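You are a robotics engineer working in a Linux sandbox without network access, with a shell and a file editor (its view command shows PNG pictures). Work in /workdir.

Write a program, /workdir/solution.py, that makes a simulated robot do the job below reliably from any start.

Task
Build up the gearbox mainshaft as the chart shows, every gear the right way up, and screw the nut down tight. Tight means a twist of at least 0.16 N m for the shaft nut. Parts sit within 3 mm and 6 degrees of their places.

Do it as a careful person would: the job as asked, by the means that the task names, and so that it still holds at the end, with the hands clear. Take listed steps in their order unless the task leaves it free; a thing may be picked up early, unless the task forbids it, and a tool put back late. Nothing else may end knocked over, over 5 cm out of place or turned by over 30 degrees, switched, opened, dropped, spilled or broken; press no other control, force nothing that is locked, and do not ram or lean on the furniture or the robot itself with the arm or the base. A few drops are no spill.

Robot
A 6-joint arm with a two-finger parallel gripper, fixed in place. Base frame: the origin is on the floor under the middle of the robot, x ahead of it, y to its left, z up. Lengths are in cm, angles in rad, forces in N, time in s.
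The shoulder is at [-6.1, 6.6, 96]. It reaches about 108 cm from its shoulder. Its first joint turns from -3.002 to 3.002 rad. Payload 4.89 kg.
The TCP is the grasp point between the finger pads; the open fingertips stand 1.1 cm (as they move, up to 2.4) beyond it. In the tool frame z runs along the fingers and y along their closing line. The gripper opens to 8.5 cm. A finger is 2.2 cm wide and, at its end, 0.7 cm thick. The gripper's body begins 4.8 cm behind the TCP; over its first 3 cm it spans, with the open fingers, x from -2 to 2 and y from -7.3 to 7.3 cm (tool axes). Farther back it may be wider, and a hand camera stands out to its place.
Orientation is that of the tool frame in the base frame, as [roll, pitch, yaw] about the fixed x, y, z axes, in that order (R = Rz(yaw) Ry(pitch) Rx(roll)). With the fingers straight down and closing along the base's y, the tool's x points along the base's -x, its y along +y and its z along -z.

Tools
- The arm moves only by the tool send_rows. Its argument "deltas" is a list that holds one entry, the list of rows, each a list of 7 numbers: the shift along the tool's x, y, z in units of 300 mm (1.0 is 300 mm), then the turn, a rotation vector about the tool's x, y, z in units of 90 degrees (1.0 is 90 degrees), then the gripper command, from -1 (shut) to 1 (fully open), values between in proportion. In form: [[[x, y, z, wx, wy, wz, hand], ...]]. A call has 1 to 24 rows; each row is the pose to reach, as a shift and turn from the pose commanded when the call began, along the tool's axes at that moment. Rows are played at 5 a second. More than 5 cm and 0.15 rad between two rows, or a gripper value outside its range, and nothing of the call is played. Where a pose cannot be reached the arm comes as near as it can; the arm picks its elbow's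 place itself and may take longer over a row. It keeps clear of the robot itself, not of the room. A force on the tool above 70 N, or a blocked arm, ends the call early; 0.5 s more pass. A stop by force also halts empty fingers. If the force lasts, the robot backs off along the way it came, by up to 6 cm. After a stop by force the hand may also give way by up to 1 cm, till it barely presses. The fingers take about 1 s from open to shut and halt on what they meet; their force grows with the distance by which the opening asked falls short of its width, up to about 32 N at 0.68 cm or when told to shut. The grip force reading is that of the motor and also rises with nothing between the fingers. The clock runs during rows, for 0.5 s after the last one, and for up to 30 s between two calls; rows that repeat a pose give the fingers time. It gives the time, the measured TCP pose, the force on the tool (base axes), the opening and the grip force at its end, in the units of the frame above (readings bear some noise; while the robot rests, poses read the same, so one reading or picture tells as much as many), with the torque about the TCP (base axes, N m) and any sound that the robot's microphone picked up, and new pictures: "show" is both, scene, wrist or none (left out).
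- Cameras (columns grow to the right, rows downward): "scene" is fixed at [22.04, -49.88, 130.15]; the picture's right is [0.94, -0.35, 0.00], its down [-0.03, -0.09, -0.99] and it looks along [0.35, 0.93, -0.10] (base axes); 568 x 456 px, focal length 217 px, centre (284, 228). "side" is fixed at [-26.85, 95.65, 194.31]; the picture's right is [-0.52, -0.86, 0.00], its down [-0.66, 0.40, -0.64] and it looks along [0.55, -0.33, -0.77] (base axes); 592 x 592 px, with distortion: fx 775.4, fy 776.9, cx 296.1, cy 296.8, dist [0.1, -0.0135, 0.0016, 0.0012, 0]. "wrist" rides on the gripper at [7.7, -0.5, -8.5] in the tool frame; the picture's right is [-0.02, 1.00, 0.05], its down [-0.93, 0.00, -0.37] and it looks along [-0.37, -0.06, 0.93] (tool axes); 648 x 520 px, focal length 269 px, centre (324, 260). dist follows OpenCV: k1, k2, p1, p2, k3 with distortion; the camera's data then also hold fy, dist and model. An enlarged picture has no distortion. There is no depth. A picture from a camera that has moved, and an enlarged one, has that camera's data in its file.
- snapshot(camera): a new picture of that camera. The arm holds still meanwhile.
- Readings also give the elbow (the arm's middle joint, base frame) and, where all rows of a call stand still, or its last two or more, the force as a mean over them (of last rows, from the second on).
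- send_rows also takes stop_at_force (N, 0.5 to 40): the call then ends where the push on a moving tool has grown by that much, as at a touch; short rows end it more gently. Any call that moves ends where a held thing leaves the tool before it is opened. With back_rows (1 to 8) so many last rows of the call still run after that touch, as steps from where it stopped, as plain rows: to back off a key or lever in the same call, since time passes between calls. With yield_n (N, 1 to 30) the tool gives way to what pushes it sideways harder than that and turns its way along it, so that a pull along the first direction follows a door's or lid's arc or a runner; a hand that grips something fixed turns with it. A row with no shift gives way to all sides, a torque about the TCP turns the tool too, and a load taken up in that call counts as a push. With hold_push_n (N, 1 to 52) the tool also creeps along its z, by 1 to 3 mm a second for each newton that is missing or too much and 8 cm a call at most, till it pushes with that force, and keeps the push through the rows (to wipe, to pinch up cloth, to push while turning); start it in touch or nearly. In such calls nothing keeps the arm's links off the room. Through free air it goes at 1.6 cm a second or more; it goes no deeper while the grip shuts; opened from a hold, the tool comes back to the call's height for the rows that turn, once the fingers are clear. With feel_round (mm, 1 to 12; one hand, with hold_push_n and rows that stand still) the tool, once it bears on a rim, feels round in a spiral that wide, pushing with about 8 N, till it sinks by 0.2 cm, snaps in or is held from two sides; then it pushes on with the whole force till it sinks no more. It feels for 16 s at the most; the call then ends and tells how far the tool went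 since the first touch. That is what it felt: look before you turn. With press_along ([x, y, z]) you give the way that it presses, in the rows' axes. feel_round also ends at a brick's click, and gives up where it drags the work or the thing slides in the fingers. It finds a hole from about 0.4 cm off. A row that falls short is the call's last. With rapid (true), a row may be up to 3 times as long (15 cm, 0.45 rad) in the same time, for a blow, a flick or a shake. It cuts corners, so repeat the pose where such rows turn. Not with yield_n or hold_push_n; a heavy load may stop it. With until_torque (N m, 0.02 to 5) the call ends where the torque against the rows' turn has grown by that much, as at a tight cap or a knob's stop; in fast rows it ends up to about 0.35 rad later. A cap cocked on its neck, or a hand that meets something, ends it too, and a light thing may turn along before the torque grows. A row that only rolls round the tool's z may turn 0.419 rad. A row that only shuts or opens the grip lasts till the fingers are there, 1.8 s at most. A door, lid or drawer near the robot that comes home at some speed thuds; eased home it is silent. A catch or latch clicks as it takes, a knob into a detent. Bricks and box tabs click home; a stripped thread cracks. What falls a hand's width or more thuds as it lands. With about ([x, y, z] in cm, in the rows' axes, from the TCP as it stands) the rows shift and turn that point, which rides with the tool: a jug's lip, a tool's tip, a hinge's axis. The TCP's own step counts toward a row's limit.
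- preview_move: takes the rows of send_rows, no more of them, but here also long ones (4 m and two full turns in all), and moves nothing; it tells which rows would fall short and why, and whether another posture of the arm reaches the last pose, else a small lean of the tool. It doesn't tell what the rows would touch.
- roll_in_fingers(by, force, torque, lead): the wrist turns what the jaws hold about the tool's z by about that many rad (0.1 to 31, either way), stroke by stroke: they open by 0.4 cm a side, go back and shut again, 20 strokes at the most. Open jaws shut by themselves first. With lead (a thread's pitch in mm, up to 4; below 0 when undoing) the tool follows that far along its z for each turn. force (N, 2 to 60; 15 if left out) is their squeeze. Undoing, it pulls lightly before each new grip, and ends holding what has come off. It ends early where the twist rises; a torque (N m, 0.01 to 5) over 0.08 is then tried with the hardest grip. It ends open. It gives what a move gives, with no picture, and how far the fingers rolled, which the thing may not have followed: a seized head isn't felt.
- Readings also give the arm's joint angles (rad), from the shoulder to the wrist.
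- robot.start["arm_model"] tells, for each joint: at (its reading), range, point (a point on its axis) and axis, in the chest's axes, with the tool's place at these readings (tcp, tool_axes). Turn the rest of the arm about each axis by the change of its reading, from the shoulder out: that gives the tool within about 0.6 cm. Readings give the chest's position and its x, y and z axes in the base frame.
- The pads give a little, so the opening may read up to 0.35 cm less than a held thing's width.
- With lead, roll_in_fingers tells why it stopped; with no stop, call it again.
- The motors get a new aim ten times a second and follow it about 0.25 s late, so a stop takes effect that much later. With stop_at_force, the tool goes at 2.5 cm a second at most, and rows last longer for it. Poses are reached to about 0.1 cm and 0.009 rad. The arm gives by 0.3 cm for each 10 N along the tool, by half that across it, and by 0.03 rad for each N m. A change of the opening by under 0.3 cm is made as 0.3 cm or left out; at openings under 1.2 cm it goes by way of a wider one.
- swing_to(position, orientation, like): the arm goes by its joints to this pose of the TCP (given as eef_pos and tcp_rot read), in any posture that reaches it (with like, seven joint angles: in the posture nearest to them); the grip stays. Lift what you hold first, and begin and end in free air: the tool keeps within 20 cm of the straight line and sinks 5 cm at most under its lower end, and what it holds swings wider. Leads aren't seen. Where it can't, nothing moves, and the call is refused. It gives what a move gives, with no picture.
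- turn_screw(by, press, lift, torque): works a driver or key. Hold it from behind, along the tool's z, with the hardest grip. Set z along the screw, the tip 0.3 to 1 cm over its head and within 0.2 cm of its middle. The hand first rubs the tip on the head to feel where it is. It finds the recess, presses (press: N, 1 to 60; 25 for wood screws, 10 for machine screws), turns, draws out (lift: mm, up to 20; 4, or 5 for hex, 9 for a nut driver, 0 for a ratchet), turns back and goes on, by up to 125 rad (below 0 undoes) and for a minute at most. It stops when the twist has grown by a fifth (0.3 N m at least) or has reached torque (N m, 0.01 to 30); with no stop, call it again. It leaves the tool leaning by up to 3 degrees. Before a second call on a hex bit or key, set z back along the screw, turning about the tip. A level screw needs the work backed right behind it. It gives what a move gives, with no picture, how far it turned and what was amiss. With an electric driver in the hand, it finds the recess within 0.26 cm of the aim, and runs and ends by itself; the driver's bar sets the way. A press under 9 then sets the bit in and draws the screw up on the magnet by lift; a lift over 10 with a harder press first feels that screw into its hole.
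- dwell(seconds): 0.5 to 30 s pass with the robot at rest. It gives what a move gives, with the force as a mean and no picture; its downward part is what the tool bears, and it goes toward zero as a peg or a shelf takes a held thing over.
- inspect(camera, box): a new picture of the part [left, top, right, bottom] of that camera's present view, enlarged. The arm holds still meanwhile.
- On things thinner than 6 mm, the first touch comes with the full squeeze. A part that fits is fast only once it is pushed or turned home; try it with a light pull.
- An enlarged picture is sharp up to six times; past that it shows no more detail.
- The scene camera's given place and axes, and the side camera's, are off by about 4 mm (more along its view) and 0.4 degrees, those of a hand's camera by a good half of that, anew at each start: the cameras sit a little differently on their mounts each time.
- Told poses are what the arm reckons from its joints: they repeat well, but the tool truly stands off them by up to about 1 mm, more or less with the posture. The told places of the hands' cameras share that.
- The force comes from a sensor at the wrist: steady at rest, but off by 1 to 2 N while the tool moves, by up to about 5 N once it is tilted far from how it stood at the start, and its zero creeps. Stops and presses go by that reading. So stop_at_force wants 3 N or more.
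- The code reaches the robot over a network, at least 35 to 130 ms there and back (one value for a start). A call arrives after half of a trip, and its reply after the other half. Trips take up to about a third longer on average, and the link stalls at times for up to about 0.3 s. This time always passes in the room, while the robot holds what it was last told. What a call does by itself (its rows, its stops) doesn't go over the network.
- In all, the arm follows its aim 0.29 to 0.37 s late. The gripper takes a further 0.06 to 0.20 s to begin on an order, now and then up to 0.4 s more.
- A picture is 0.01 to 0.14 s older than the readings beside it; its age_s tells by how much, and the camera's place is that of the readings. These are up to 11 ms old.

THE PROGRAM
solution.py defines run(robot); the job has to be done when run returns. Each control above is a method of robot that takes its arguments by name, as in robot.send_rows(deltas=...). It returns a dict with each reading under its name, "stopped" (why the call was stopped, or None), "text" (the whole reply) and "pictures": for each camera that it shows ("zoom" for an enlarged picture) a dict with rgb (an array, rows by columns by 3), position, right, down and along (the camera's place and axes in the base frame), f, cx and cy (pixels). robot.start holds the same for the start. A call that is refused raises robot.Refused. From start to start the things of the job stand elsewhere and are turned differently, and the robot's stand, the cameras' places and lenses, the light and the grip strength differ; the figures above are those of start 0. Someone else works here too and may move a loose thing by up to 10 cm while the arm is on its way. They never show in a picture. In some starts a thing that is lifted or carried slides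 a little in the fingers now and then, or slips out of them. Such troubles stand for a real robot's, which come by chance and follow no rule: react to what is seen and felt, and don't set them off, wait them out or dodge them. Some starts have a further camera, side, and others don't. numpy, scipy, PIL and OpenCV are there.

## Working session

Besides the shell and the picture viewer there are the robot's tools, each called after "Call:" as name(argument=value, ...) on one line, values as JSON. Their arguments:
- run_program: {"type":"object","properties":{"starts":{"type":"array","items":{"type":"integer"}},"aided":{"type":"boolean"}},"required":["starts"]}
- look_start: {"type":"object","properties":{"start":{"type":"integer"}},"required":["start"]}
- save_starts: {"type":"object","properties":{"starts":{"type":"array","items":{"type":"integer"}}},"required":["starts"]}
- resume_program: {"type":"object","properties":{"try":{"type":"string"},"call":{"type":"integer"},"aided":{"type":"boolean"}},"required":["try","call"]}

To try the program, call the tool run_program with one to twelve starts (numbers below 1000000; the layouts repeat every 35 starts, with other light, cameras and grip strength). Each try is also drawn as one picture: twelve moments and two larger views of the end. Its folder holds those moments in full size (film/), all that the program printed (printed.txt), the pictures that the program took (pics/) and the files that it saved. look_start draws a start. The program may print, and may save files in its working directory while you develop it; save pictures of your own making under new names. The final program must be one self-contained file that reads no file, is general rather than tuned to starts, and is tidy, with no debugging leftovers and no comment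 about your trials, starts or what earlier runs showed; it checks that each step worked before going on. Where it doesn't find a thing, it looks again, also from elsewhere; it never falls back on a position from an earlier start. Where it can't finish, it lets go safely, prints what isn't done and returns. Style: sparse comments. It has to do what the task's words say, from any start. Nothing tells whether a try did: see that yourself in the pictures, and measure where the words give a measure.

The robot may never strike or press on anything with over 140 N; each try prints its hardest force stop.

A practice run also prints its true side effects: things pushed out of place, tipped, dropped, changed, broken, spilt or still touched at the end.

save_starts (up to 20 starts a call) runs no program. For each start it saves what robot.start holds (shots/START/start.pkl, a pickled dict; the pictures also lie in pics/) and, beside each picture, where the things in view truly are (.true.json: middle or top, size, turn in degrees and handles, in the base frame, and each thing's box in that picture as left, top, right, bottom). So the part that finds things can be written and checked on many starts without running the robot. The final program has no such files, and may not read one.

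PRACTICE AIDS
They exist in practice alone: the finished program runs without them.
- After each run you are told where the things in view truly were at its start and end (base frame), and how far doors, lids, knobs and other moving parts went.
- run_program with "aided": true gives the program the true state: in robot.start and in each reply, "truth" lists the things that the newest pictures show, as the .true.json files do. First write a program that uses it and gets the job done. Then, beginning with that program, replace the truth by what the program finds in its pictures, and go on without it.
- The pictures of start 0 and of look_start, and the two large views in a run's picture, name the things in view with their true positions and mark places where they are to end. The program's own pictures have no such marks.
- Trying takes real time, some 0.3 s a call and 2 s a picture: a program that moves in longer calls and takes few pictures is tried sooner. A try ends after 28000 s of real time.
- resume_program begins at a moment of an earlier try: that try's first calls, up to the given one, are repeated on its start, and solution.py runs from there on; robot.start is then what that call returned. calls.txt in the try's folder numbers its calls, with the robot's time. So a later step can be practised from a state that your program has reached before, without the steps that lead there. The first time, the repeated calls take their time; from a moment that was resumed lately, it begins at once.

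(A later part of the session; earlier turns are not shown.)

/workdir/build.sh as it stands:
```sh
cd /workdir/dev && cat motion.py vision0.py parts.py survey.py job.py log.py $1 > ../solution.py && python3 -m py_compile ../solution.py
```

```bash
cd /workdir && cat dev/survey.py dev/log.py dev/exp8.py dev/exp9.py
```

```text
class Trouble(Exception):
    pass


class Bench:
    """What the hand's camera has found: the shaft, the fixed things round it and the loose parts."""

    def __init__(self, robot, arm):
        self.robot, self.arm = robot, arm
        self.lens = View(robot.start['pictures']['wrist'])
        self.mount = np.zeros(6)
        self.shaft = self.way = self.room = None
        self.things, self.places, self.screens, self.doubts = [], [], [], []

    def pixels(self, points, p, R):
        d = ((points - p) @ R - self.arm.eye) @ self.arm.eye_axes
        return self.lens.centre + self.lens.f * d[:, :2] / np.maximum(d[:, 2:], 1e-3)

    def snapshot(self):
        return View(self.robot.snapshot(camera='wrist')['pictures']['wrist'], self.mount)

    def zoom(self, centre, radius, height=0.):
        rim = centre + radius * circle(12)
        size = self.lens.size
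        pixels = np.clip(self.pixels(np.vstack([rim, rim + height * UP]), self.arm.p, self.arm.R), 0, size)
        half = size / 2 * np.clip((np.ptp(pixels, axis=0) / size).max(), 1 / 6, 1)
        middle = np.clip((pixels.min(0) + pixels.max(0)) / 2, half, size - half)
        box = [int(round(edge)) for edge in np.r_[middle - half, middle + half]]
        return View(self.robot.inspect(camera='wrist', box=box)['pictures']['zoom'], self.mount, self.screens)

    def sees(self, p, R, centre, radius, flattest=0.75):
        """Whether a disc of the bench is well in view: past the fingers and, if it is small, past the shaft."""
        eye, rim = p + R @ self.arm.eye, centre + radius * circle(12)
        rays, slant = (rim - eye) @ R, np.hypot(*(eye - centre)[:2]) / (eye - centre)[2]
        return (self.lens.shows(self.pixels(rim, p, R)).all() and np.all(-rays[:, 0] < 0.68 * rays[:, 2])
                and 0.15 * (radius < 8) <= slant < flattest and (radius > 8 or self.room.distance(np.linspace(centre, eye, 20)[5:]).min() > 2.5))

    def look(self, centre, radius, side=0., other=None):
        """An enlarged picture of a disc of the bench; side turns the viewpoint round it, and it keeps apart from the other view's."""
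        arm = self.arm
        if side or not self.sees(arm.p, arm.R, centre, radius):
            poses = []
            for turn, slant, lean, distance in itertools.product(np.arange(-2, 2.1, 0.4), (0.2, 0.35, 0.5, 0.62, 0.75, 0.9), (-0.1, 0.1), (26, 40, 45)):
                azimuth = radial(centre) + turn
                R, sight = tool(azimuth, slant + lean), tool(azimuth, slant)[:, 2]
                if not other or sight @ (centre - other.eye) < 0.96 * np.linalg.norm(centre - other.eye):
                    poses.append((abs(turn - side) + abs(slant - 0.3) + 10 * max(slant - 0.62, 0) + abs(distance - 41) / 30 + lean,
                                  centre - distance * sight - R @ arm.eye, R))
            if not any(self.sees(p, R, centre, radius, 1.3) and self.visit(p, R) for _, p, R in sorted(poses, key=lambda pose: pose[0])):
                return None
        return self.zoom(centre, radius, 2.5)

    def visit(self, p, R, margin=2.5):
        """Takes the open hand to a viewpoint, if it can get there."""
        q = inverse(p, R)
        if q is None or q[2] < 0.3 or self.arm.clearance(q, 8.5) < margin:
            return False
        self.arm.opening = 8.5
        return self.arm.travel(p, R, rest=2)

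    def hover(self, eye, azimuth, lean=0.05):
        any(self.visit(eye - R @ self.arm.eye, R, 0) for R in (tool(azimuth, lean + more) for more in np.arange(0, 0.75, 0.08)))
        return self.snapshot()

    def find_shaft(self):
        arm, level = self.arm, SHOULDER[2] - 21
        arm.opening, arm.room = 8.5, Room(level + 3)
        views = [View(self.robot.start['pictures'][name]) for name in ('wrist', 'scene')]
        facing = np.arctan2(*(arm.p - SHOULDER)[1::-1])
        for turn in (0., 0.7, -0.7, 1.4, -1.4):
            if turn:
                views.append(self.hover(SHOULDER + 38 * heading(facing + turn) + 32 * UP, facing + turn))
            spot = spot_plate(views, level)
            if spot is None:
                continue
            arm.room.put('shaft', spot, spot, 14, level + SHAFT_TOP + 1)
            azimuth = radial(spot) + turn / 2
            views += [self.hover(spot - 15 * heading(azimuth + side) + 43 * UP, azimuth) for side in (-0.9, 0.9)]
            plate = measure_plate(views[-2:], spot)
            if plate and self.measure_shaft(*plate):
                return
        raise Trouble('the shaft was not found')

    def measure_shaft(self, plate, way):
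        """Views from all round fix both the shaft and how the camera sits on the hand."""
        arm, shaft, wide, close = self.arm, plate - PLATE[2] * UP, [], []
        arm.room.put('shaft', shaft, shaft, 2.5, shaft[2] + SHAFT_TOP + 0.8)
        for turn, lean, *offset in ((0, 0, 0, 0, 5.5), (-1, 0, 3, 6, 4.5), (-2.1, 0, 0, 0, 5), (1, 0, 3, -6, 4.5), (2.1, 0, 0, 0, 5),
                                    (0.8, 0.77, 2, 0, 5), (0, 0.77, 2, 0, 5), (-0.8, 0.77, 2, 0, 5)):
            R = tool(radial(shaft) + turn, lean)
            p = shaft + SHAFT_TOP * UP - R @ offset
            if inverse(p, R) is not None:
                if not arm.travel(p, R, rest=4):
                    arm.line(arm.p + 8 * UP)
                    return False
                wide.append(self.snapshot())
                close.append(self.zoom(shaft + 20 * UP, 2, 9))
        match, shaft, mount = fit_shaft(wide, close, shaft)
        if match < 0.44:
            return False
        self.shaft, self.way, self.mount = shaft, way, mount
        self.room = room = arm.room = Room(shaft[2] + 3.5)
        for radius, top in ((0.8, SHAFT_TOP), (1.2, 22), (1.4, 14.5), (2.2, 4.4), (3.7, 2.5)):
            room.put(('shaft', top), shaft, shaft, radius, shaft[2] + top)
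        room.put('set screw', shaft, shaft - 4.8 * way, 0.5, shaft[2] + 2.3)
        across = np.cross(UP, way)
        for k in range(-2, 3):
            middle = shaft + 2.35 * k * way
            room.put(('plate', k), middle - 6.3 * across, middle + 6.3 * across, 1.4, shaft[2] + PLATE[2])
        for corner in itertools.product((-4.7, 4.7), (-6.2, 6.2)):
            bolt = shaft + corner[0] * way + corner[1] * across
            room.put(corner, bolt, bolt, 0.9, shaft[2] + 1.7)
        room.put_chart(*find_chart(wide, shaft, way), 22)
        self.screens.append((SHAFT, shaft))
        return True

    def check_chart(self):
        """The chart stands loose, so a part that falls may have pushed it."""
        azimuth = radial(self.shaft)
        views = [self.hover(self.shaft - 15 * heading(azimuth + side) + 43 * UP, azimuth + 0.3, 0.65) for side in (-1.2, 0, 1.2)]
        self.room.put_chart(*find_chart(views, self.shaft, self.way), 22)

    def occupy(self, thing):
        kind, profile, sway = thing.kind, thing.kind.shape.profile, np.hypot(*thing.R[:2, 2])
        for k, ring in enumerate((profile[profile[:, 0] > kind.radius - 0.3], profile[profile[:, 1] > kind.height - 0.5])):
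            a, b = (thing.p + z * thing.R[:, 2] for z in (ring[:, 1].min(), ring[:, 1].max()))
            self.room.put((thing, k), a, b, ring[:, 0].max(), max(a[2], b[2]) + sway * ring[:, 0].max(), min(a[2], b[2]) - sway * ring[:, 0].max())

    def add_to_stack(self, kind, seat):
        self.occupy(Thing(kind, self.shaft + seat * UP))
        self.screens.append((kind.shape, self.shaft + seat * UP))

    def keys(self):
        return [(thing, k) for thing in self.things for k in (0, 1)]

    def note(self, thing):
        for other in list(self.things):
            if np.hypot(*(other.p - thing.p)[:2]) < max(other.kind.radius, thing.kind.radius) and not (thing.askew or other.askew):
                self.forget(other)
        self.things.append(thing)
        self.occupy(thing)

    def forget(self, thing):
        self.things.remove(thing)
        del self.room.blocks[thing, 0], self.room.blocks[thing, 1]

    def round_shaft(self, p):
        return np.hypot(*(p - self.shaft)[:2]) < 2

    def examine(self, spot, side=0.):
        """Looks closely at a spot and notes the parts that lie there."""
        centre = np.r_[spot[:2], self.shaft[2]]
        view = self.look(centre, 5.2, side)
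        things = [identify(view, spot, centre[2]) for spot in round_spots(view, centre, 5)[:3]] if view else []
        for thing in sorted(things, key=lambda thing: thing.evidence):
            if thing.match > (0.62 if thing.kind.shape.hexagon else 0.52):
                self.note(thing)

    def scan(self, centres, side=0.):
        """Looks over squares of the bench for parts that aren't noted yet."""
        views = []
        for centre in centres:
            view = self.look(centre, 16, side)
            if view is None:
                continue
            views.append(view)
            for spot in round_spots(view, centre, 21)[:30]:
                if self.room.distance(np.array([[*spot[:2], self.shaft[2]]]), skip=('bench',))[0] > 0.5:
                    thing = identify(view, spot, self.shaft[2])
                    if thing.match > 0.42:
                        self.examine(thing.p)
        return views

    def squares(self, depths, offsets):
        return [self.shaft + depth * self.way + offset * np.cross(UP, self.way) for offset in offsets for depth in depths]

    def missing(self, names):
        return Counter(names) - Counter(thing.kind.name for thing in self.things)

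    def survey(self):
        views = self.scan(self.squares((-9, 10), (-39, -13, 13, 39)))
        self.seek([name for name, _ in CHART], self.shaft)
        self.places = [thing.p for thing in self.things]
        for k, (a, b) in enumerate(find_rails(views, self.shaft, self.way, self.things)):
            self.room.put(('rail', k), a, b, 0.8, self.shaft[2] + RAIL_TOP)
            self.room.put(('rail foot', k), a, b, 1.6, self.shaft[2] + 0.4)

    def unexplained(self, thing, seat):
        """Whether a sighting is neither a noted part, nor one that is fitted below the seat, nor one that has twice led nowhere."""
        if self.round_shaft(thing.middle):
            return thing.p[2] > self.shaft[2] + seat - 0.4
        return (all(np.hypot(*(other.middle - thing.middle)[:2]) > (1.5 if other.kind.name == thing.kind.name else 0.3) for other in self.things)
                and sum(np.linalg.norm(thing.middle - spot) < 0.4 for spot in self.doubts) < 2)

    def can_rest(self, thing):
        """Whether a pose is neither sunk into fixed things nor in mid air."""
        points = thing.points()
        lowest = points[:, 2].min() - self.shaft[2]
        return self.round_shaft(thing.middle) or (lowest > -0.4 and self.room.distance(points, ('bench', *self.keys())).min() > -0.8
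                                                  and min(lowest, self.room.distance(points, ('bench',)).min()) < 1.5)

    def size_up(self, name, spot, seat, half=2):
        """Looks from two sides for the named part, in any pose, near a spot; notes it if it is there."""
        first = self.look(spot, half + 3.5, 0.7)
        views = [first, first and self.look(spot, half + 3.5, -0.7, first)]
        things = [thing for thing in locate(views, name, spot, half) if self.unexplained(thing, seat) and self.can_rest(thing)] if all(views) else []
        if things: log('size_up', spot, _t(things[0])); [keep('close', v, name, spot, list(_TRUTH[0]), []) for v in views]  #DEV
        if not things or things[0].match < 0.48 or things[0].evidence < 0.4:
            return False
        thing = things[0]
        if thing.R[2, 2] < (0.3 if thing.kind.inverted else 0) and (thing.kind.inverted or not thing.kind.teeth):
            thing.reverse()
        if thing.kind.radius * np.hypot(*thing.R[:2, 2]) < 0.28 and abs(thing.p[2] - self.shaft[2]) < 0.15:
            thing = Thing(thing.kind, np.r_[thing.p[:2], self.shaft[2]], turned(np.arctan2(thing.R[1, 0], thing.R[0, 0])))
        self.note(thing)
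        return True

    def rummage(self, view, centre, name, seat, tried):
        """Follows up the likeliest signs of a part that doesn't lie flat."""
        leads, things = 0, tumbled(view, name, [centre, *(centre + 10.5 * circle(8))], 5.5)
        for thing in sorted(things, key=lambda thing: -thing.evidence - 0.8 * thing.R[2, 2]):
            spot = np.r_[thing.middle[:2], self.shaft[2]]
            if (leads < 3 and thing.evidence > 0 and self.unexplained(thing, seat) and all(np.linalg.norm(spot - other) > 1.5 for other in tried)
                    and self.room.distance(thing.middle[None], ('bench', *self.keys()))[0] > -0.8):
                leads += 1
                tried.append(spot)
                if self.size_up(name, spot, seat):
                    return

    def seated(self, kind, height):
        """Whether the part is seen level at its height on the shaft, from either of two sides."""
        place, looks = self.shaft + height * UP, 0
        for turn in (0, 0.6, -0.6, 1.2, -1.2):
            R = tool(radial(place) + turn, 0.7)
            if looks < 2 and self.visit(place + kind.grip[2] * UP - 10 * R[:, 2], R, 0.5):
                looks += 1
                view = self.zoom(place - 0.5 * UP, kind.radius + 1, kind.height + 2)
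                things = [Thing(kind, place + rise * UP, turned(angle)).fit(view, [0.1, 0.1, 0.2, 0, 0, kind.shape.hexagon], (0.2, 0.12, 0.08, 0.05, 0.04))
                          for rise in (0, 0.3, 0.6, 0.9) for angle in np.radians([0, 15, 30, 45] if kind.shape.hexagon else [0])]
                seen = max(things, key=lambda thing: thing.match)
                log('  SEATED', seen.p - place, 'm %.2f' % seen.match, true(kind, place)); keep('seat', view, kind.name, place, 0)  #DEV
                if seen.match > 0.6 and np.linalg.norm(seen.p - place) < 0.24:
                    return True
        return False

    def search_shaft(self, name, seat):
        """A part that came loose over the shaft may hang on a step or sit cocked."""
        heights = [step for step in (27, 21.5, 14.2, seat + 3.4) if step > seat + 2] + [seat]
        any(self.size_up(name, self.shaft + height * UP, seat, 3) for height in heights if height < SHAFT_TOP)

    def seek(self, names, near, seat=SHAFT_TOP):
        """Searches outward from a place, and again from other sides, till the named parts are all noted."""
        centres = sorted(self.squares((-14, 0, 14, 28), (-46, -23, 0, 23, 46)), key=lambda centre: np.linalg.norm(centre - near))
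        tried = []
        for k, (side, centre) in enumerate(itertools.product((0.7, -0.7), [np.r_[near[:2], self.shaft[2]]] + centres)):
            for name in self.missing(names) if k == (0 if self.round_shaft(near) and near[2] < self.shaft[2] + SHAFT_TOP else 1) else ():
                self.search_shaft(name, seat)
            if not self.missing(names):
                break
            known = list(self.things)
            for view in self.scan([centre], side):
                for thing in [thing for thing in self.things if thing not in known]:
                    self.forget(thing)
                    if not self.size_up(thing.kind.name, np.r_[thing.p[:2], centre[2]], seat) and thing.match > 0.65:
                        self.note(thing)
                for name in self.missing(names):
                    self.rummage(view, centre, name, seat, tried)

    def free_places(self, kind):
        """Places to lay a part down, with most room first: on a rail for a thin one, else amid where the parts lay."""
        places = np.array(self.places)
        if kind.height < 0.5:
            return [place for place in places if place[2] > self.shaft[2] + 0.6 and
                    all(np.hypot(*(thing.p - place)[:2]) > thing.kind.radius + kind.radius + 0.5 for thing in self.things)]
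        spots = sheet(self.shaft, 50, 2.).reshape(-1, 3)
        spots = spots[(Delaunay(places[:, :2]).find_simplex(spots[:, :2]) >= 0) & (np.abs(np.hypot(*(spots - SHOULDER)[:, :2].T) - 68) < 14)]

        def room(spot):
            approach = spot - np.arange(0, 17, 2)[:, None] * heading(radial(spot))
            return min((self.room.distance(approach, ('bench',)) - np.r_[max(kind.radius, 3) + 2, np.full(8, 4)]).min(),
                       np.linalg.norm(approach - self.shaft, axis=1).min() - 13)

        return sorted(spots[self.room.distance(spots, ('bench',)) > kind.radius + 1], key=room, reverse=True)[:25]


import time as _time, traceback as _tb, pickle as _pk
np.set_printoptions(suppress=True, precision=2, linewidth=250)
_ARM = [None]; _TRUTH = [[]]; _N = [0]
def log(*a):
    with open('log.txt', 'a') as f: print('%6.1f' % (_ARM[0].reply['clock'] if _ARM[0] else 0), *a, file=f)
def say(tag=''):
    A = _ARM[0]; r = A.reply
    skip = ('clock','eef_pos','tcp_rot','contact_force','wrist_torque','gripper_width','grasp_force','joint angles','elbow','chest position','chest axes','mean force',"joints allow a turn about the tool's z of")
    log('  ', tag, '| F', A.force.round(1), 'T', r['wrist_torque'], 'w', A.width, 'g', r['grasp_force'], *[l[:300] for l in r['text'].split('\n') if l.split(':')[0] not in skip])
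def true(kind, p, robot=None):
    T = list(_TRUTH[0])
    for cam in ('scene', 'side') if robot else ():
        if cam in robot.start['pictures']: T += robot.snapshot(camera=cam).get('truth', [])
    t = min((t for t in T if t['name'] == kind.name), key=lambda t: np.linalg.norm(t['centre'] - p), default=None)
    return 'true %s tilt %s' % (np.array(t['centre']) - p - [0, 0, kind.height / 2], t.get('tilt')) if t else ''
def keep(tag, view, *data):
    _N[0] += 1; A = _ARM[0]
    with open('keep.pkl', 'ab') as f: _pk.dump((tag, {k: v for k, v in view.raw.items() if k != 'rgb'}, view.mount, A.p, A.R, A.width, A.reply['clock'], data + (len(view.screens),)), f)
def _wrap(owner, name, show):
    f = owner[name] if isinstance(owner, dict) else getattr(owner, name)
    def g(*a, **k):
        r = f(*a, **k)
        s = show(r, *a, **k)
        if s: log(name, s)
        return r
    owner.__setitem__(name, g) if isinstance(owner, dict) else setattr(owner, name, g)
def _t(t): return t and '%s%s %s tilt %.0f m %.2f e %.2f' % (t.kind.name, '^' * t.kind.inverted, t.p, np.degrees(np.arccos(min(1, t.R[2, 2]))), t.match, t.evidence)
def _init(r, s, robot):
    _ARM[0] = s
    for name in ('inspect', 'snapshot'): _wrap(robot, name, lambda r, **k: _TRUTH.__setitem__(0, r.get('truth') or []))
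_wrap(Arm, '__init__', _init)
_wrap(View, '__init__', lambda r, s, pic, mount=None, screens=None: s.__dict__.update(raw=pic, mount=mount))
_wrap(globals(), 'find_chart', lambda r, v, S, w: '%s rel %s angle %.0f' % (r[0], np.array([w, np.cross(UP, w)]) @ (r[0] - S), np.degrees(np.arcsin(np.cross(w, r[1])[2]))))
_wrap(globals(), 'find_rails', lambda r, v, S, w, t: str([[(np.array([w, np.cross(UP, w)]) @ (e - S)).round(1).tolist() for e in x] for x in r]))
_wrap(globals(), 'fit_shaft', lambda r, *a: '%.2f' % r[0])
_wrap(Bench, 'measure_shaft', lambda r, s, *a: '%s %s %s %s' % (r, s.shaft.round(3).tolist(), s.way.round(4).tolist(), s.mount.round(5).tolist()) if r else 'failed')
_wrap(Bench, 'note', lambda r, s, t: _t(t))

import inspect as _insp
_run = run
def run(robot):
    rng = np.random.default_rng(int(robot.start['pictures']['scene']['rgb'].sum()))
    send, state = robot.send_rows, dict(mode=None)
    fit = Job.fit_part
    def fit_part(self, name, seat, count):
        state['mode'] = rng.choice(['carry', 'sink', None], p=P_DROP); state['job'] = self
        return fit(self, name, seat, count)
    Job.fit_part = fit_part
    def patched(deltas, **o):
        names = [f.function for f in _insp.stack(0)]
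        rows = deltas[0]
        if state['mode'] and 'thread' in names and state['mode'] in names:
            hand, job = rows[0][6], state['job']
            k = int(rng.integers(0, max(len(rows) - 3, 1)))
            for r in rows[k:]: r[6] = min(1., hand + 2. / 4.25)
            log('INJECT', state['mode'], k, len(rows)); state['mode'] = None
            send(deltas=[rows])
            send(deltas=[[[0] * 6 + [rows[-1][6]]] * 3])
            return dict(send(deltas=[[[0] * 6 + [hand]] * 3]), stopped='dev')
        return send(deltas=deltas, **o)
    robot.send_rows = patched
    try: _run(robot)
    except Exception as e: log(_tb.format_exc()); print('CRASH', repr(e))
    _print('cpu %.0f' % _time.process_time())
_print = print
def print(*a, **k):
    if k: return _print(*a, **k)
    if 'trying again' not in a[0]: _print(*[str(x)[:90] for x in a])
P_DROP = [.55, .2, .25]

class Done(Exception): pass
def _thread(self, seat):
    self.check_room(seat); name = self.grasp.kind.name
    self.bench.size_up(name, self.lay_down(seat), seat); raise Done
def run(robot):
    job = Job(robot); job.bench.find_shaft(); job.bench.survey(); job.bench.check_chart()
    Job.thread = _thread
    for k in range(5):
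        for rep in range(2):
            name = UPTURNED[k].name
            KINDS[name], UPTURNED[k] = UPTURNED[k], KINDS[name]; KINDS[name].inverted = False; UPTURNED[k].inverted = True
            try: job.fit_part(name, dict(CHART)[name] + rep / 100, 1)
            except Done: log('DONE')
            except Exception as e: log(_tb.format_exc()); print('CRASH', repr(e)); return
_print = print
def print(*a, **k):
    if k: return _print(*a, **k)
    if 'trying again' not in a[0]: _print(*[str(x)[:90] for x in a])
```

```bash
cd /workdir && cat dev/parts.py
```

```text
class Kind:
    """A part's shape, and its grip: width, height of the pads' low corner and of the contact over the foot."""

    def __init__(self, name, profile, grip, teeth=None, hexagon=False, inverted=False):
        self.name, self.grip, self.teeth, self.inverted = name, grip, teeth, inverted
        self.shape = Lathe(profile, hexagon)
        self.bore, self.radius, self.height = self.shape.profile[:, 0].min(), *self.shape.profile[:, :2].max(0)

    def entry(self, seat):
        """The height at which the bore gets snug, and its play on the shaft just above."""
        if self.bore < 1:
            return 27.55, 0.
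        height = 21.7 if self.bore < 1.3 else 14.35 if self.bore < 1.5 else seat + (3.4 if self.bore < 2 else 0.55)
        return height, self.bore - (0.8 if height > 21 else 1.2 if height > 14 else 1.4)


def bore(radius, height, bevel=0.12):
    return [(radius + bevel, 0, 1), (radius, bevel, 0.5), (radius, height - bevel, 0.5), (radius + bevel, height, 1)]


def ring(inner, outer, height, bevel=0.1, seal=()):
    return (bore(inner, height, bevel) + [(r, height, 1) for r in seal] + [(outer, height - 0.03, 1), (outer, 0.03, 0.4)]
            + [(r, 0, 1) for r in seal[::-1]])


def plain_gear(inner, boss, outer):
    return bore(inner, 2.2) + [(boss, 2.18, 1), (boss, 1.2, 0.4), (outer, 1.2, -1), (outer, 0, -1)]


def cone_gear(outer):
    return bore(1.725, 3.4) + [(2.045, 3.4, 1), (2.25, 3.1, 0.3), (2.25, 2.55, 0.3), (2.6, 2.5, -1), (2.6, 2.2, -1),
                               (outer, 2.2, -1), (outer, 0.85, -1), (2.3, 0.85, 0.4), (2.3, 0.02, 1)]


def mirrored(profile):
    height = max(z for _, z, _ in profile)
    points = [(r, height - z, weight) for r, z, weight in profile]
    return points[3::-1] + points[:3:-1]


HUB = [(1.545, 0.3, 1), (1.425, 0.42, 0.5), (1.425, 1.38, 0.5), (1.545, 1.5, 1), (2.855, 1.5, 0.4), (2.855, 1.68, 0.4),
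       (2.97, 1.8, 1), (3.2, 1.8, 1), (3.2, 1.3, 0.3), (3.05, 1.3, -1), (3.05, 0.5, -1), (3.2, 0.5, 0.3), (3.2, 0, 0.4),
       (2.855, 0, -1), (2.855, 0.3, -1)]
KINDS = {kind.name: kind for kind in (
    Kind('large bearing', ring(1.425, 2.9, 1.4, 0.12, (1.905, 2.52)), (5.8, 0.15, 0.8)),
    Kind('thrust washer', ring(1.425, 2.4, 0.4), (4.8, -0.5, 0.2)),
    Kind('gear bush', ring(1.425, 1.7, 3.4, 0.07), (3.4, 0.9, 2.2)),
    Kind('first gear', cone_gear(4.55), (4.5, 2.55, 2.9), teeth=41),
    Kind('baulk ring', bore(2.3, 0.8, 0.1) + [(2.65, 0.77, 1), (2.65, 0.4, -1), (2.65, 0.03, 0.4)], (5.3, 0.1, 0.5)),
    Kind('synchro hub', HUB, (6.4, 0.15, 1.)),
    Kind('second gear', mirrored(cone_gear(3.95)), (7.85, 0.6, 1.9), teeth=35),
    Kind('third gear', plain_gear(1.225, 2., 3.55), (7.05, 0.15, 0.7), teeth=32),
    Kind('wide spacer', ring(1.225, 1.6, 1.6), (3.2, 0.15, 0.9)),
    Kind('fourth gear', plain_gear(1.225, 2., 3.05), (6.05, 0.15, 0.7), teeth=27),
    Kind('blue shim', ring(1.225, 1.9, 0.4), (3.8, -0.45, 0.2)),
    Kind('small bearing', ring(1.225, 2.35, 1.2, 0.12, (1.7, 1.975)), (4.7, 0.15, 0.7)),
    Kind('narrow spacer', ring(0.825, 1.4, 1.), (2.8, 0.15, 0.6)),
    Kind('fifth gear', plain_gear(0.825, 1.6, 2.55), (5.05, 0.15, 0.7), teeth=23),
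    Kind('lock washer', ring(0.825, 1.5, 0.4), (3., -0.3, 0.2)),
    Kind('shaft nut', [(0.82, 0, 0.4), (0.82, 1.3, 1), (1.35, 1.3, 1), (1.35, 0, 0.4)], (2.7, 0.3, 0.8), hexagon=True))}
UPTURNED = [Kind(name, mirrored(KINDS[name].shape.profile.tolist()), grip, KINDS[name].teeth, inverted=True) for name, grip in (
    ('first gear', (4.6, 2.62, 3.)), ('second gear', (7.85, 0.6, 1.55)), ('third gear', (7.05, 0.7, 1.55)),
    ('fourth gear', (6.05, 0.7, 1.55)), ('fifth gear', (5.05, 0.7, 1.55)))]

# The chart's order, with the height over the bench at which each part comes to rest.
CHART = [('large bearing', 4.4), ('thrust washer', 5.8), ('gear bush', 6.2), ('first gear', 6.2), ('baulk ring', 8.75),
         ('synchro hub', 9.3), ('baulk ring', 10.8), ('gear bush', 10.8), ('second gear', 10.8), ('thrust washer', 14.2),
         ('third gear', 14.6), ('wide spacer', 16.8), ('fourth gear', 18.4), ('blue shim', 20.6), ('small bearing', 21.),
         ('narrow spacer', 22.2), ('fifth gear', 23.2), ('lock washer', 25.4), ('shaft nut', 26.9)]
NUT_HOME, NUT_PITCH, NUT_TORQUE = 26., 1.5, 0.3
SHAFT = Lathe([(0, 28, 0), (0.5, 28, 1), (0.8, 27.55, 0), (0.8, 25.8, 1), (0.8, 22.2, 0.3), (1.2, 21.7, 0), (1.2, 14.6, 0.3),
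               (1.4, 14.35, 0), (1.4, 4.4, 0.3), (2, 4.4, -1), (2, 2.5, -1), (3.58, 2.5, 0.3), (3.58, 1.2, -1), (0, 1.2, 0)])
SHAFT_TOP = 28.
PLATE = 12., 15., 0.85
RAIL_TOP = 1.2
LEVEL = np.eye(3)


def turned(angle, tilt=0.):
    return Rot.from_euler('yz', [tilt, angle]).as_matrix()


STANCES = [turned(angle, tilt) for tilt in np.linspace(0, np.pi / 2, 8)
           for angle in np.linspace(0, 2 * np.pi, int(28 * np.sin(tilt)) + 1, endpoint=False)]


class Thing:
    """A part with the place of its foot and its axes; askew if it doesn't lie flat on the bench or on a rail."""

    def __init__(self, kind, p, R=LEVEL, askew=False):
        self.kind, self.p, self.R, self.askew = kind, p, R, askew
        self.match = self.evidence = 0.

    @property
    def middle(self):
        return self.p + self.R[:, 2] * self.kind.height / 2

    def points(self):
        return self.p + np.vstack([r * circle(24) + z * UP for r, z, _ in self.kind.shape.profile]) @ self.R.T

    def reverse(self):
        """Takes the other face for the foot."""
        self.kind, self.p, self.R = KINDS[self.kind.name], self.p + self.kind.height * self.R[:, 2], self.R @ turned(0, np.pi)

    def play(self, height, tilt=0.):
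        """How far the pose of a part at rest may be off."""
        tilt = max(tilt, 0.05 * (self.kind.height < 0.5))
        return [1, 1, height + tilt, tilt, tilt, self.kind.shape.hexagon]

    def search(self, view, shifts, slack):
        support = self.kind.shape.support(view, self.p, self.R, shifts, slack)
        self.p, self.match = self.p + shifts[support.argmax()], support.max()
        return self

    def fit(self, view, freedom, reaches):
        self.p, self.R, _, _ = self.kind.shape.fit([view], self.p, self.R, freedom, reaches)
        return self.judge(view)

    def settle(self, view):
        """Refines a rough pose whose tilt is in doubt too."""
        kind, best, shifts = self.kind, self, sheet(np.zeros(3), 0.24, 0.08).reshape(-1, 3) @ view.axes.T
        for step in (0.12, 0.06):
            frames = [best.R @ Rot.from_rotvec(step * way).as_matrix() for way in (0 * UP, *circle(6))]
            frames += [best.R @ turned(angle) for angle in np.radians([15, 30, 45]) if kind.shape.hexagon]
            best = max((Thing(kind, best.middle - R[:, 2] * kind.height / 2, R).search(view, shifts, 0.06) for R in frames), key=lambda thing: thing.match)
        return best.fit(view, best.play(0.6, 0.15), (0.16, 0.12, 0.08, 0.05))

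    def judge(self, view):
        """Sets match, the share of the outline that the picture shows, and evidence, which also grows with its length."""
        kind = self.kind
        _, pixels, normals, weights, _ = kind.shape.seen(view, self.p, self.R)
        if len(pixels) < 40:
            self.match = self.evidence = 0.
            return self
        tolerance = np.hypot(0.6, 0.03 * view.scale(self.p))
        offset, _ = view.nearest_edges(pixels, normals, np.full(len(pixels), 2 * tolerance))
        spots = pixels + offset[:, None] * normals
        across, along = (np.linalg.norm(np.log(view.sample(spots + 1.3 * way) / view.sample(spots - 1.3 * way)), axis=-1) / 1.7
                         for way in (normals, normals[:, ::-1] * [1, -1]))
        votes = saturate(np.maximum(across - along, 0)) / (1 + (offset / tolerance) ** 4)
        if kind.teeth and (view.eye - self.p) @ self.R[:, 2] > 15:
            rim = kind.shape.profile[kind.shape.profile[:, 0].argmax(), 1] * UP + (kind.radius - 0.2) * circle(256)
            waves = np.linalg.norm(np.fft.rfft(view.tones(self.p + rim @ self.R.T)[0], axis=0), axis=1) ** 2
            votes, weights = np.r_[votes, min(1., 2 * waves[kind.teeth] / (waves[18:48].sum() + 1e-6))], np.r_[weights, 150]
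        self.match, self.evidence = votes @ weights / weights.sum(), (votes - 0.35) @ weights / 72
        return self


def edge_field(view, points):
    """The edges over a sheet of points, as complex numbers of twice their normal's angle."""
    tones, shown = view.tones(points)
    dy, dx = np.gradient(cv2.GaussianBlur(tones, (0, 0), 0.6), axis=(0, 1))
    slope = (dx + 1j * dy) ** 2
    power = np.abs(slope).sum(-1) + 1e-9
    return shown * slope.sum(-1) / power * saturate(np.sqrt(power))


def round_spots(view, centre, half):
    """Middles of the circles that a square of the bench shows, the plainest first."""
    pitch = 0.06
    points = sheet(centre + 1.8 * UP, half, pitch)
    field, response = edge_field(view, points), 0
    for radius in (0.87, 1.28, 1.48, 1.64, 1.78, 2., 2.35, 2.95):
        x, y, _ = np.moveaxis(sheet(np.zeros(3), radius + 0.08, pitch), -1, 0)
        kernel = annulus(radius - 0.08, radius + 0.08, pitch) * np.exp(2j * np.arctan2(y, x))
        response = np.maximum(response, spread(field.real, kernel.real) + spread(field.imag, kernel.imag))
    peaks = (response > 0.25) & (response == cv2.dilate(response, np.ones((15, 15))))
    return points[peaks][np.argsort(-response[peaks])]


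def identify(view, spot, bench):
    """The part, lying flat on the bench or on a rail, that best explains the view round a spot."""
    ray, shifts = (spot - view.eye) / (spot - view.eye)[2], sheet(np.zeros(3), 0.48, 0.08).reshape(-1, 3)
    things = [Thing(kind, spot + (bench + base + kind.height - spot[2]) * ray - kind.height * UP, turned(angle)).search(view, shifts, 0.05)
              for kind in [*KINDS.values(), *UPTURNED]
              for base in ((0, RAIL_TOP) if kind.height < 0.5 else (0,))
              for angle in (np.radians([0, 15, 30, 45]) if kind.shape.hexagon else (0,))]
    best = max(thing.match for thing in things)
    things = [thing.fit(view, thing.play(0.04), (0.12, 0.08, 0.05)) for thing in things if thing.match >= 0.7 * best]
    return max(things, key=lambda thing: thing.evidence - 0.4 * thing.kind.inverted)


def tumbled(view, name, centres, half):
    """Poses, at any tilt and the likeliest first, that the named part may have in squares round the centres."""
    pitch, margin, found = 0.18, 40, []
    for centre in centres:
        level = centre + 1.5 * UP
        size = 2 * round(half / pitch) + 1
        field = edge_field(view, sheet(level, (size // 2 + margin) * pitch, pitch / 3))
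        maps = np.float32([cv2.dilate(np.maximum((field * 1j ** (-k / 2)).real, 0), annulus(0, 2.3, 1).astype(bool).view(np.uint8))
                           for k in range(8)])[:, ::3, ::3]
        windows = np.lib.stride_tricks.sliding_window_view(maps - 0.5 * np.roll(maps, 4, axis=0), (size, size), axis=(1, 2))
        things, scores = [], []
        for kind, R in itertools.product([kind for kind in (*KINDS.values(), *UPTURNED) if kind.name == name], STANCES):
            p = centre + (kind.radius * abs(R[2, 0]) + kind.height / 2 * R[2, 2]) * UP - kind.height / 2 * R[:, 2]
            points, tangents, weights, _ = kind.shape.outline((view.eye - p) @ R, 36)
            rays = p - view.eye + np.array([points, points + 0.01 * tangents]) @ R.T
            spots = (rays / rays[..., 2:] * (level - view.eye)[2] + view.eye - level) @ [1, 1j, 0] / pitch
            bins = np.int32(np.round(np.angle((spots[1] - spots[0]) * 1j) * 8 / np.pi)) % 8
            rows, columns = np.int32(np.clip(np.round([spots[0].imag, spots[0].real]) + margin, 0, 2 * margin))
            things.append((kind, p, R))
            scores.append(np.tensordot(np.float32(weights), windows[bins, rows, columns], 1) / (weights.sum() + 20))
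        scores = np.array(scores)
        best = scores.max(0)
        for row, column in np.argwhere(best == cv2.dilate(best, np.ones((9, 9)))):
            near = np.s_[max(row - 3, 0):row + 4, max(column - 3, 0):column + 4]
            shifts, local = sheet(np.zeros(3), size // 2 * pitch, pitch)[near].reshape(-1, 3), scores[(..., *near)].reshape(len(things), -1)
            found.append((best[row, column], [Thing(things[k][0], things[k][1] + shifts[local[k].argmax()], things[k][2])
                                              for k in np.argsort(-local.max(1))[:6]]))
    things = [thing.settle(view) for _, group in sorted(found, key=lambda peak: -peak[0])[:2 + len(centres)] for thing in group]
    return sorted(things, key=lambda thing: -thing.evidence)


def locate(views, name, spot, half):
    """Poses of the named part near a spot, by how well two views agree on them."""
    things = []
    for first, second in (views, views[::-1]):
        for rough in tumbled(first, name, [spot], half)[:8]:
            along = np.linspace(-0.1, 0.04, 57)[:, None] * (rough.p - first.eye)
            rough.search(second, along, 0.05)
            p, R, _, _ = rough.kind.shape.fit(views, rough.p, rough.R, rough.play(0.5, 0.15), (0.12, 0.1, 0.08, 0.06, 0.05, 0.04))
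            things.append(min((Thing(rough.kind, p, R, True).judge(view) for view in views), key=lambda thing: thing.evidence))
    return sorted(things, key=lambda thing: -thing.evidence)


def find_held(view, kind, foot, axes):
    """The part between the pads, where it may have slid and tilted."""
    pivot = kind.grip[2] * UP
    shifts = (grid((-0.4, 0.4), (0, 0), (-0.8, 0.8), pitch=0.04) * [2, 1, 1]) @ axes.T
    things = []
    for tilt in np.radians(np.arange(-54, 55, 1.5)):
        R = axes @ turned(0, tilt)
        things.append(Thing(kind, foot + (axes - R) @ pivot, R).search(view, shifts, 0.03))

    def merit(thing):
        return thing.match - 0.1 * np.linalg.norm(thing.p - foot) - 0.3 * abs(thing.R[:, 2] @ axes[:, 0])

    def best(things):
        return max((thing.fit(view, [0.2, 0.05, 0.2, 0, 0.05, 0], (0.15, 0.1, 0.07, 0.05, 0.04, 0.03)) for thing in things), key=merit)

    rough = best(sorted(things, key=merit)[-8:] + things[35:38] + [Thing(kind, foot, axes)])
    return best(Thing(kind, rough.p + step * (rough.p + axes @ pivot - view.eye), rough.R) for step in (-0.03, -0.015, 0, 0.015, 0.03))
```

```bash
cd /workdir && cat dev/vision0.py
```

```text
class View:
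    """A picture with its camera; mount is the camera's shift and turn off its told pose, screens are solids that may hide things."""

    def __init__(self, picture, mount=np.zeros(6), screens=()):
        self.screens = screens
        self.told = np.array(picture['position'], float), np.column_stack([picture[k] for k in ('right', 'down', 'along')])
        self.f, self.centre = picture['f'], np.array([picture['cx'], picture['cy']])
        self.size = np.array(picture['rgb'].shape[1::-1])
        self.rgb = cv2.GaussianBlur(np.float32(picture['rgb']), (0, 0), 0.7) + 20
        self.adjust(mount)

    def adjust(self, mount):
        self.eye = self.told[0] + self.told[1] @ mount[:3]
        self.axes = self.told[1] @ Rot.from_rotvec(mount[3:]).as_matrix()

    def project(self, points):
        d = (points - self.eye) @ self.axes
        return self.centre + self.f * d[..., :2] / np.maximum(d[..., 2:], 1e-3)

    def scale(self, points):
        return self.f / np.maximum((points - self.eye) @ self.axes[:, 2], 1.)

    def shows(self, pixels, margin=2):
        return np.all((pixels > margin) & (pixels < self.size - margin), axis=-1)

    def sample(self, pixels):
        flat = np.float32(np.clip(pixels, -9, 9999)).reshape(-1, pixels.shape[-2], 2) - 0.5
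        return cv2.remap(self.rgb, flat, None, cv2.INTER_LINEAR, borderMode=cv2.BORDER_REPLICATE).reshape(*pixels.shape[:-1], 3)

    def tones(self, points):
        pixels = self.project(points)
        return np.log(self.sample(pixels)), self.shows(pixels)

    def normals(self, points, tangents):
        pixels = self.project(points)
        way = self.project(points + 0.01 * tangents) - pixels
        return pixels, way[:, ::-1] * [1, -1] / (np.linalg.norm(way, axis=1, keepdims=True) + 1e-9)

    def nearest_edges(self, pixels, normals, reach):
        """Offset along the normal, and strength, of the likeliest edge within reach of each pixel."""
        steps = np.arange(-int(reach.max()) - 3, int(reach.max()) + 4)
        line = pixels[:, None] + steps[:, None] * normals[:, None]
        strip = sum(self.sample(line + k * normals[:, None, ::-1] * [1, -1]) for k in (-1.2, 0, 1.2)) / 3
        slope = np.linalg.norm(strip[:, 2:] - strip[:, :-2], axis=-1)
        before, here, after = slope[:, :-2], slope[:, 1:-1], slope[:, 2:]
        strength = saturate(here / np.linalg.norm(strip[:, 2:-2], axis=-1)) * (here >= before) * (here > after)
        offset = steps[2:-2] + (after - before) / np.maximum(2 * (2 * here - before - after), 1e-3)
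        best = np.arange(len(pixels)), (strength * np.maximum(1 - (offset / reach[:, None]) ** 2, 0)).argmax(1)
        return offset[best], strength[best] * (np.abs(offset[best]) < reach)


def saturate(contrast):
    return contrast ** 2 / (contrast ** 2 + 0.07 ** 2)


def circle(n):
    a = np.arange(n) * 2 * np.pi / n
    return np.c_[np.cos(a), np.sin(a), np.zeros(n)]


class Lathe:
    """A solid of revolution. Its profile runs (radius, height, edge weight) up the bore, over the top and down outside."""

    def __init__(self, profile, hexagon=False):
        self.profile = np.array(profile, float)
        self.hexagon = hexagon
        self.reach = np.hypot(*self.profile[:, :2].T).max()

    def hides(self, points, eye):
        (r, z), (dr, dz) = self.profile[:, :2].T, (np.roll(self.profile, -1, 0) - self.profile)[:, :2].T
        ray = (eye - points) / np.linalg.norm(eye - points, axis=1, keepdims=True)
        rise = np.where(np.abs(ray[:, 2:]) < 1e-4, 1e-4, ray[:, 2:])
        slope = (ray[:, :2] / rise)[:, None]
        start, span = points[:, None, :2] + (z - points[:, 2:])[..., None] * slope, dz[:, None] * slope
        a, b, c = (span ** 2).sum(-1) - dr ** 2 + 1e-12, (start * span).sum(-1) - r * dr, (start ** 2).sum(-1) - r ** 2
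        s = (-b + np.array([[[-1]], [[1]]]) * np.sqrt(np.maximum(b * b - a * c, 0))) / a
        return ((b * b > a * c) & (s > 0) & (s < 1) & ((z + s * dz - points[:, 2:]) / rise > 0.04)).any(axis=(0, 2))

    def outline(self, eye, n=72):
        """Visible edge points for an eye in the solid's own frame: points, tangents, weights, profile index."""
        pieces, ring, flats = [], circle(n), circle(12)[1::2]
        for k, ((r, z, weight), (r2, z2, weight2)) in enumerate(zip(self.profile, np.roll(self.profile, -1, 0))):
            out = flats[(ring @ flats.T).argmax(1)] if self.hexagon and r > 1 else ring
            if weight > 0:
                pieces.append((r * ring / (ring * out).sum(1, keepdims=True) + z * UP, np.cross(UP, out), weight, k))
            if min(weight, weight2) >= 0 and z - z2 > 0.25 and not self.hexagon:
                s = np.linspace(0.1, 0.9, int(np.clip((z - z2) * n / 6, 3, n / 3)))[:, None]
                grazing = (r + (eye[2] - z) * (r2 - r) / (z2 - z)) / (np.hypot(*eye[:2]) + 1e-9)
                for sign in (-1, 1) if abs(grazing) < 0.95 else ():
                    side = heading(np.arctan2(eye[1], eye[0]) + sign * np.arccos(grazing))
                    way = (r2 - r) * side + (z2 - z) * UP
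                    pieces.append(((r + 1e-3) * side + z * UP + s * way, way + 0 * s, 1, -1 - k))
        rows = np.vstack([np.c_[p, t, np.full((len(p), 2), (weight, k))] for p, t, weight, k in pieces])
        rows = rows[~self.hides(rows[:, :3], eye)]
        return rows[:, :3], rows[:, 3:6], rows[:, 6], rows[:, 7].astype(int)

    def seen(self, view, p, R, n=72):
        """The outline as far as it lies in the view, with its pixels and their normals."""
        points, tangents, weights, index = self.outline((view.eye - p) @ R, n)
        pixels, normals = view.normals(p + points @ R.T, tangents @ R.T)
        keep = view.shows(pixels, 4)
        sight = (view.eye - p) / np.linalg.norm(view.eye - p)
        for shape, foot in view.screens:
            if np.linalg.norm(foot - p - max((foot - p) @ sight, 0) * sight) < shape.reach + self.reach:
                keep &= ~shape.hides(p + points @ R.T - foot, view.eye - foot)
        return points[keep], pixels[keep], normals[keep], weights[keep], index[keep]

    def support(self, view, p, R, shifts, slack):
        """How well the picture's edges bear the outline out, for each of many shifts."""
        points, _, normals, weights, _ = self.seen(view, p, R, 36)
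        if not len(points):
            return np.zeros(len(shifts))
        points = p + points @ R.T
        pixels, step = view.project(points + shifts[:, None]), normals * np.maximum(slack * view.scale(points), 1)[:, None]
        a, b = view.sample(pixels - step), view.sample(pixels + step)
        return saturate(np.linalg.norm(a - b, axis=-1) / np.linalg.norm(a + b, axis=-1)) @ weights / weights.sum()

    def fit(self, views, p, R, freedom, reaches, mount=None):
        """Moves the solid till its outline lies on the pictures' edges; with a mount given, the camera too.
        freedom holds the likely size of each shift and turn, along the solid's axes, and of the mount's six."""
        freedom = np.array(freedom, float)
        free, x = np.flatnonzero(freedom), np.zeros(len(freedom))

        def place(x):
            for view in views if mount is not None else ():
                view.adjust(mount + x[6:])
            return p + R @ x[:3], R @ Rot.from_rotvec(x[3:6]).as_matrix()

        def misses(x):
            at, axes = place(x)
            return np.concatenate([((view.project(at + points @ axes.T) - found) * normals).sum(1) / spread
                                   for view, points, found, normals, spread, _ in matches])

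        for reach in reaches:
            matches, total = [], 0
            at, axes = place(x)
            for view in views:
                points, pixels, normals, weights, _ = self.seen(view, at, axes)
                if len(points):
                    window = np.maximum(reach * view.scale(at + points @ axes.T), 1.5)
                    offset, strength = view.nearest_edges(pixels, normals, window)
                    matches.append((view, points, pixels + offset[:, None] * normals, normals, window / 2, weights * strength))
                    total += weights.sum()
            if not matches:
                return p, R, 0., x
            for _ in range(2):
                miss = misses(x)
                weight = np.concatenate([m[-1] for m in matches]) / (1 + miss ** 2 / 2) ** 2
                J = np.column_stack([(misses(x + 1e-3 * freedom * (np.arange(len(x)) == k)) - miss) / 1e-3 for k in free])
                H = J.T * weight / 10
                x[free] -= freedom[free] * np.linalg.solve(H @ J + np.eye(len(free)), H @ miss + x[free] / freedom[free])
        return *place(x), weight.sum() / total, x


def sheet(centre, half, pitch):
    """A level square of points."""
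    steps = np.arange(-round(half / pitch), round(half / pitch) + 1) * pitch
    return centre + np.stack([*np.meshgrid(steps, steps), np.zeros((len(steps),) * 2)], axis=-1)


def annulus(inner, outer, pitch):
    r = np.linalg.norm(sheet(np.zeros(3), outer, pitch), axis=-1)
    kernel = np.float32((r >= inner) & (r <= outer))
    return kernel / kernel.sum()


def spread(image, kernel):
    return cv2.filter2D(np.float32(image), -1, kernel, borderType=cv2.BORDER_CONSTANT)


def spot_plate(views, height):
    """Where a hand-sized red patch lies amid green."""
    points = sheet(np.r_[SHOULDER[:2], height], 115, 1.)
    total = np.zeros(points.shape[:2])
    for view in views:
        tones, shown = view.tones(points)
        r, g, b = np.moveaxis(tones - np.log(np.median(view.rgb / view.rgb[..., 1:2], axis=(0, 1))), -1, 0)
        red, green = shown & (r - g > 0.25), shown & (2 * g - r - b > 0.1) & (g - r > 0.05)
        around = annulus(11, 18, 1.)
        cover = spread(shown, around) + 0.1
        total += np.maximum(spread(red, annulus(0, 6, 1.)) - 3 * spread(red, around) / cover, 0) * spread(green, around) / cover
    return points[np.unravel_index(total.argmax(), total.shape)] if total.max() > 0.12 else None


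def measure_plate(views, guess):
    """Middle of the plate's top and the way of its short side, by where its red ends in each view."""
    corners = np.array([(-1, -1, 0), (1, -1, 0), (1, 1, 0), (-1, 1, 0), (-1, -1, 0)]) * PLATE / 2
    rim = np.vstack([np.linspace(a, b, 12)[1:-1] for a, b in zip(corners, corners[1:])])
    inward = np.repeat([(0, 1, 0), (-1, 0, 0), (0, -1, 0), (1, 0, 0)], 10, axis=0)

    def place(middles, angle, slack):
        score = 0
        for view in views:
            (inner, shown), (outer, _) = (view.tones(middles[:, None] + (rim + step * inward) @ turned(angle).T) for step in (slack, -slack))
            score += (shown * np.clip((inner - outer) @ [1, -1, 0] / 0.3, -1, 1)).mean(1) / len(views)
        return score.max(), angle, middles[score.argmax()]

    def refine(score, angle, middle):
        for half, rise, pitch, turn, slack in ((2, 4, 0.4, 6, 0.55), (0.6, 1.2, 0.12, 3, 0.2)):
            middles = middle + grid((-half, half), (-half, half), (-rise, rise), pitch=pitch)
            score, angle, middle = max(place(middles, angle + step, slack) for step in np.radians(np.linspace(-turn, turn, 9)))
        return score, angle, middle

    rough = sorted(place(sheet(guess, 6, 0.4).reshape(-1, 3), angle, 0.8) for angle in np.radians(np.arange(0, 180, 6)))
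    score, angle, middle = max((refine(*choice) for choice in rough[-5:]), key=lambda choice: choice[0])
    return (middle, heading(angle) * np.sign(heading(angle) @ (middle - SHOULDER))) if score > 0.35 else None


def fit_shaft(wide, close, shaft):
    """The match, the shaft's foot and the camera's mount, from wide and close views from several sides."""
    def misses(x):
        top = shaft + 26 * UP + x[:3]
        for view in close:
            view.adjust(np.r_[x[3:], 0, 0, 0])
        return np.r_[np.ravel([(view.project(top) - seen) / view.scale(top) / 0.08 for view, seen in zip(close, sightings)]), x[3:] / 0.5]

    fits = []
    for span, reach in ((1.8, 0.4), (1.2, 0.25), (0.6, 0.15)):
        sightings = []
        for view in close:
            shifts = sheet(np.zeros(3), span, 0.05).reshape(-1, 3) @ view.axes.T
            sightings.append(view.project(shaft + 26 * UP + shifts[SHAFT.support(view, shaft, LEVEL, shifts, 0.05).argmax()]))
        x = least_squares(misses, least_squares(misses, np.zeros(6), loss='soft_l1').x, loss='cauchy').x
        mount = np.r_[x[3:], 0, 0, 0]
        shaft, _, match, change = SHAFT.fit(wide + close, shaft + x[:3], LEVEL, [1, 1, 1, 0, 0, 0, 0.25, 0.25, 0.4] + [0.005] * 3,
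                                            np.geomspace(reach, 0.04, 20), mount)
        fits.append((match, shaft, mount + change[6:]))
    return max(fits, key=lambda fit: fit[0])


def find_chart(views, shaft, way):
    """Middle of the white card's foot, behind the shaft, and the way it leans."""
    corners = np.array([(-21, 0), (21, 0), (21, 30), (-21, 30), (-21, 0)])
    rim = np.vstack([np.linspace(a, b, 12)[1:-1] for a, b in zip(corners, corners[1:])])
    inward = np.repeat([(0, 1), (-1, 0), (0, -1), (1, 0)], 10, axis=0)

    def place(feet, away, slack):
        face, score = np.array([np.cross(UP, away), 0.49 * away + 0.87 * UP]), 0
        for view in views:
            (inner, shown), (outer, _) = (view.tones(feet[:, None] + (rim + step * inward) @ face) for step in (slack, -slack))
            score += (shown * np.clip((inner - outer)[..., ::2].mean(-1) / 0.2, -1, 1)).sum(1)
        return score.max(), feet[score.argmax()], away

    foot, away = shaft + 22 * way, way
    for half, pitch, turn, slack in ((36, 0.8, 36, 0.7), (2, 0.2, 4, 0.35)):
        feet = sheet(foot, half, pitch).reshape(-1, 3)
        feet = feet[np.abs((feet - foot) @ way) < 14]
        _, foot, away = max((place(feet, turned(angle) @ away, slack) for angle in np.radians(np.linspace(-turn, turn, 25))),
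                            key=lambda choice: choice[0])
    return foot, away


def find_rails(views, shaft, way, things):
    """Ends of the brown strips that run along the given way."""
    points = shaft + 0.7 * UP + sheet(np.zeros(3), 56, 0.2) @ np.array([way, np.cross(UP, way), UP])
    brown = np.zeros(points.shape[:2], bool)
    for view in views:
        tones, shown = view.tones(points)
        warmth = tones[..., 0] - tones[..., 2]
        brown |= shown & (warmth > np.median(warmth[shown]) + 0.2)
    brown &= np.linalg.norm(points - shaft, axis=-1) > 12
    for thing in sorted(things, key=lambda thing: thing.p[2]):
        covered = np.linalg.norm((points - thing.p)[..., :2], axis=-1) < thing.kind.radius + 0.3 * thing.kind.height + 0.5
        brown[covered] = (thing.p[2] > shaft[2] + 0.6) & (np.abs((points[covered] - thing.p) @ np.cross(UP, way)) < 1.3)
    strips = cv2.morphologyEx(cv2.morphologyEx(np.uint8(brown), cv2.MORPH_CLOSE, np.ones((10, 3))), cv2.MORPH_OPEN, np.ones((7, 25)))
    count, labels = cv2.connectedComponents(strips)
    rails = []
    for spots in (points[labels == k] for k in range(1, count)):
        along = (spots - spots.mean(0)) @ way
        if np.ptp(spots @ np.cross(UP, way)) < 5:
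            rails.append([spots.mean(0) + reach * way for reach in (along.min() + 0.8, along.max() - 0.8)])
    return rails
```

```bash
cd /workdir && sh build.sh && wc -l solution.py && tail -5 solution.py | cut -c1-100
```

```text
1569 solution.py
_wrap(globals(), 'find_chart', lambda r, v, S, w: '%s rel %s angle %.0f' % (r[0], np.array([w, np.cr
_wrap(globals(), 'find_rails', lambda r, v, S, w, t: str([[(np.array([w, np.cross(UP, w)]) @ (e - S)
_wrap(globals(), 'fit_shaft', lambda r, *a: '%.2f' % r[0])
_wrap(Bench, 'measure_shaft', lambda r, s, *a: '%s %s %s %s' % (r, s.shaft.round(3).tolist(), s.way.
_wrap(Bench, 'note', lambda r, s, t: _t(t))
```

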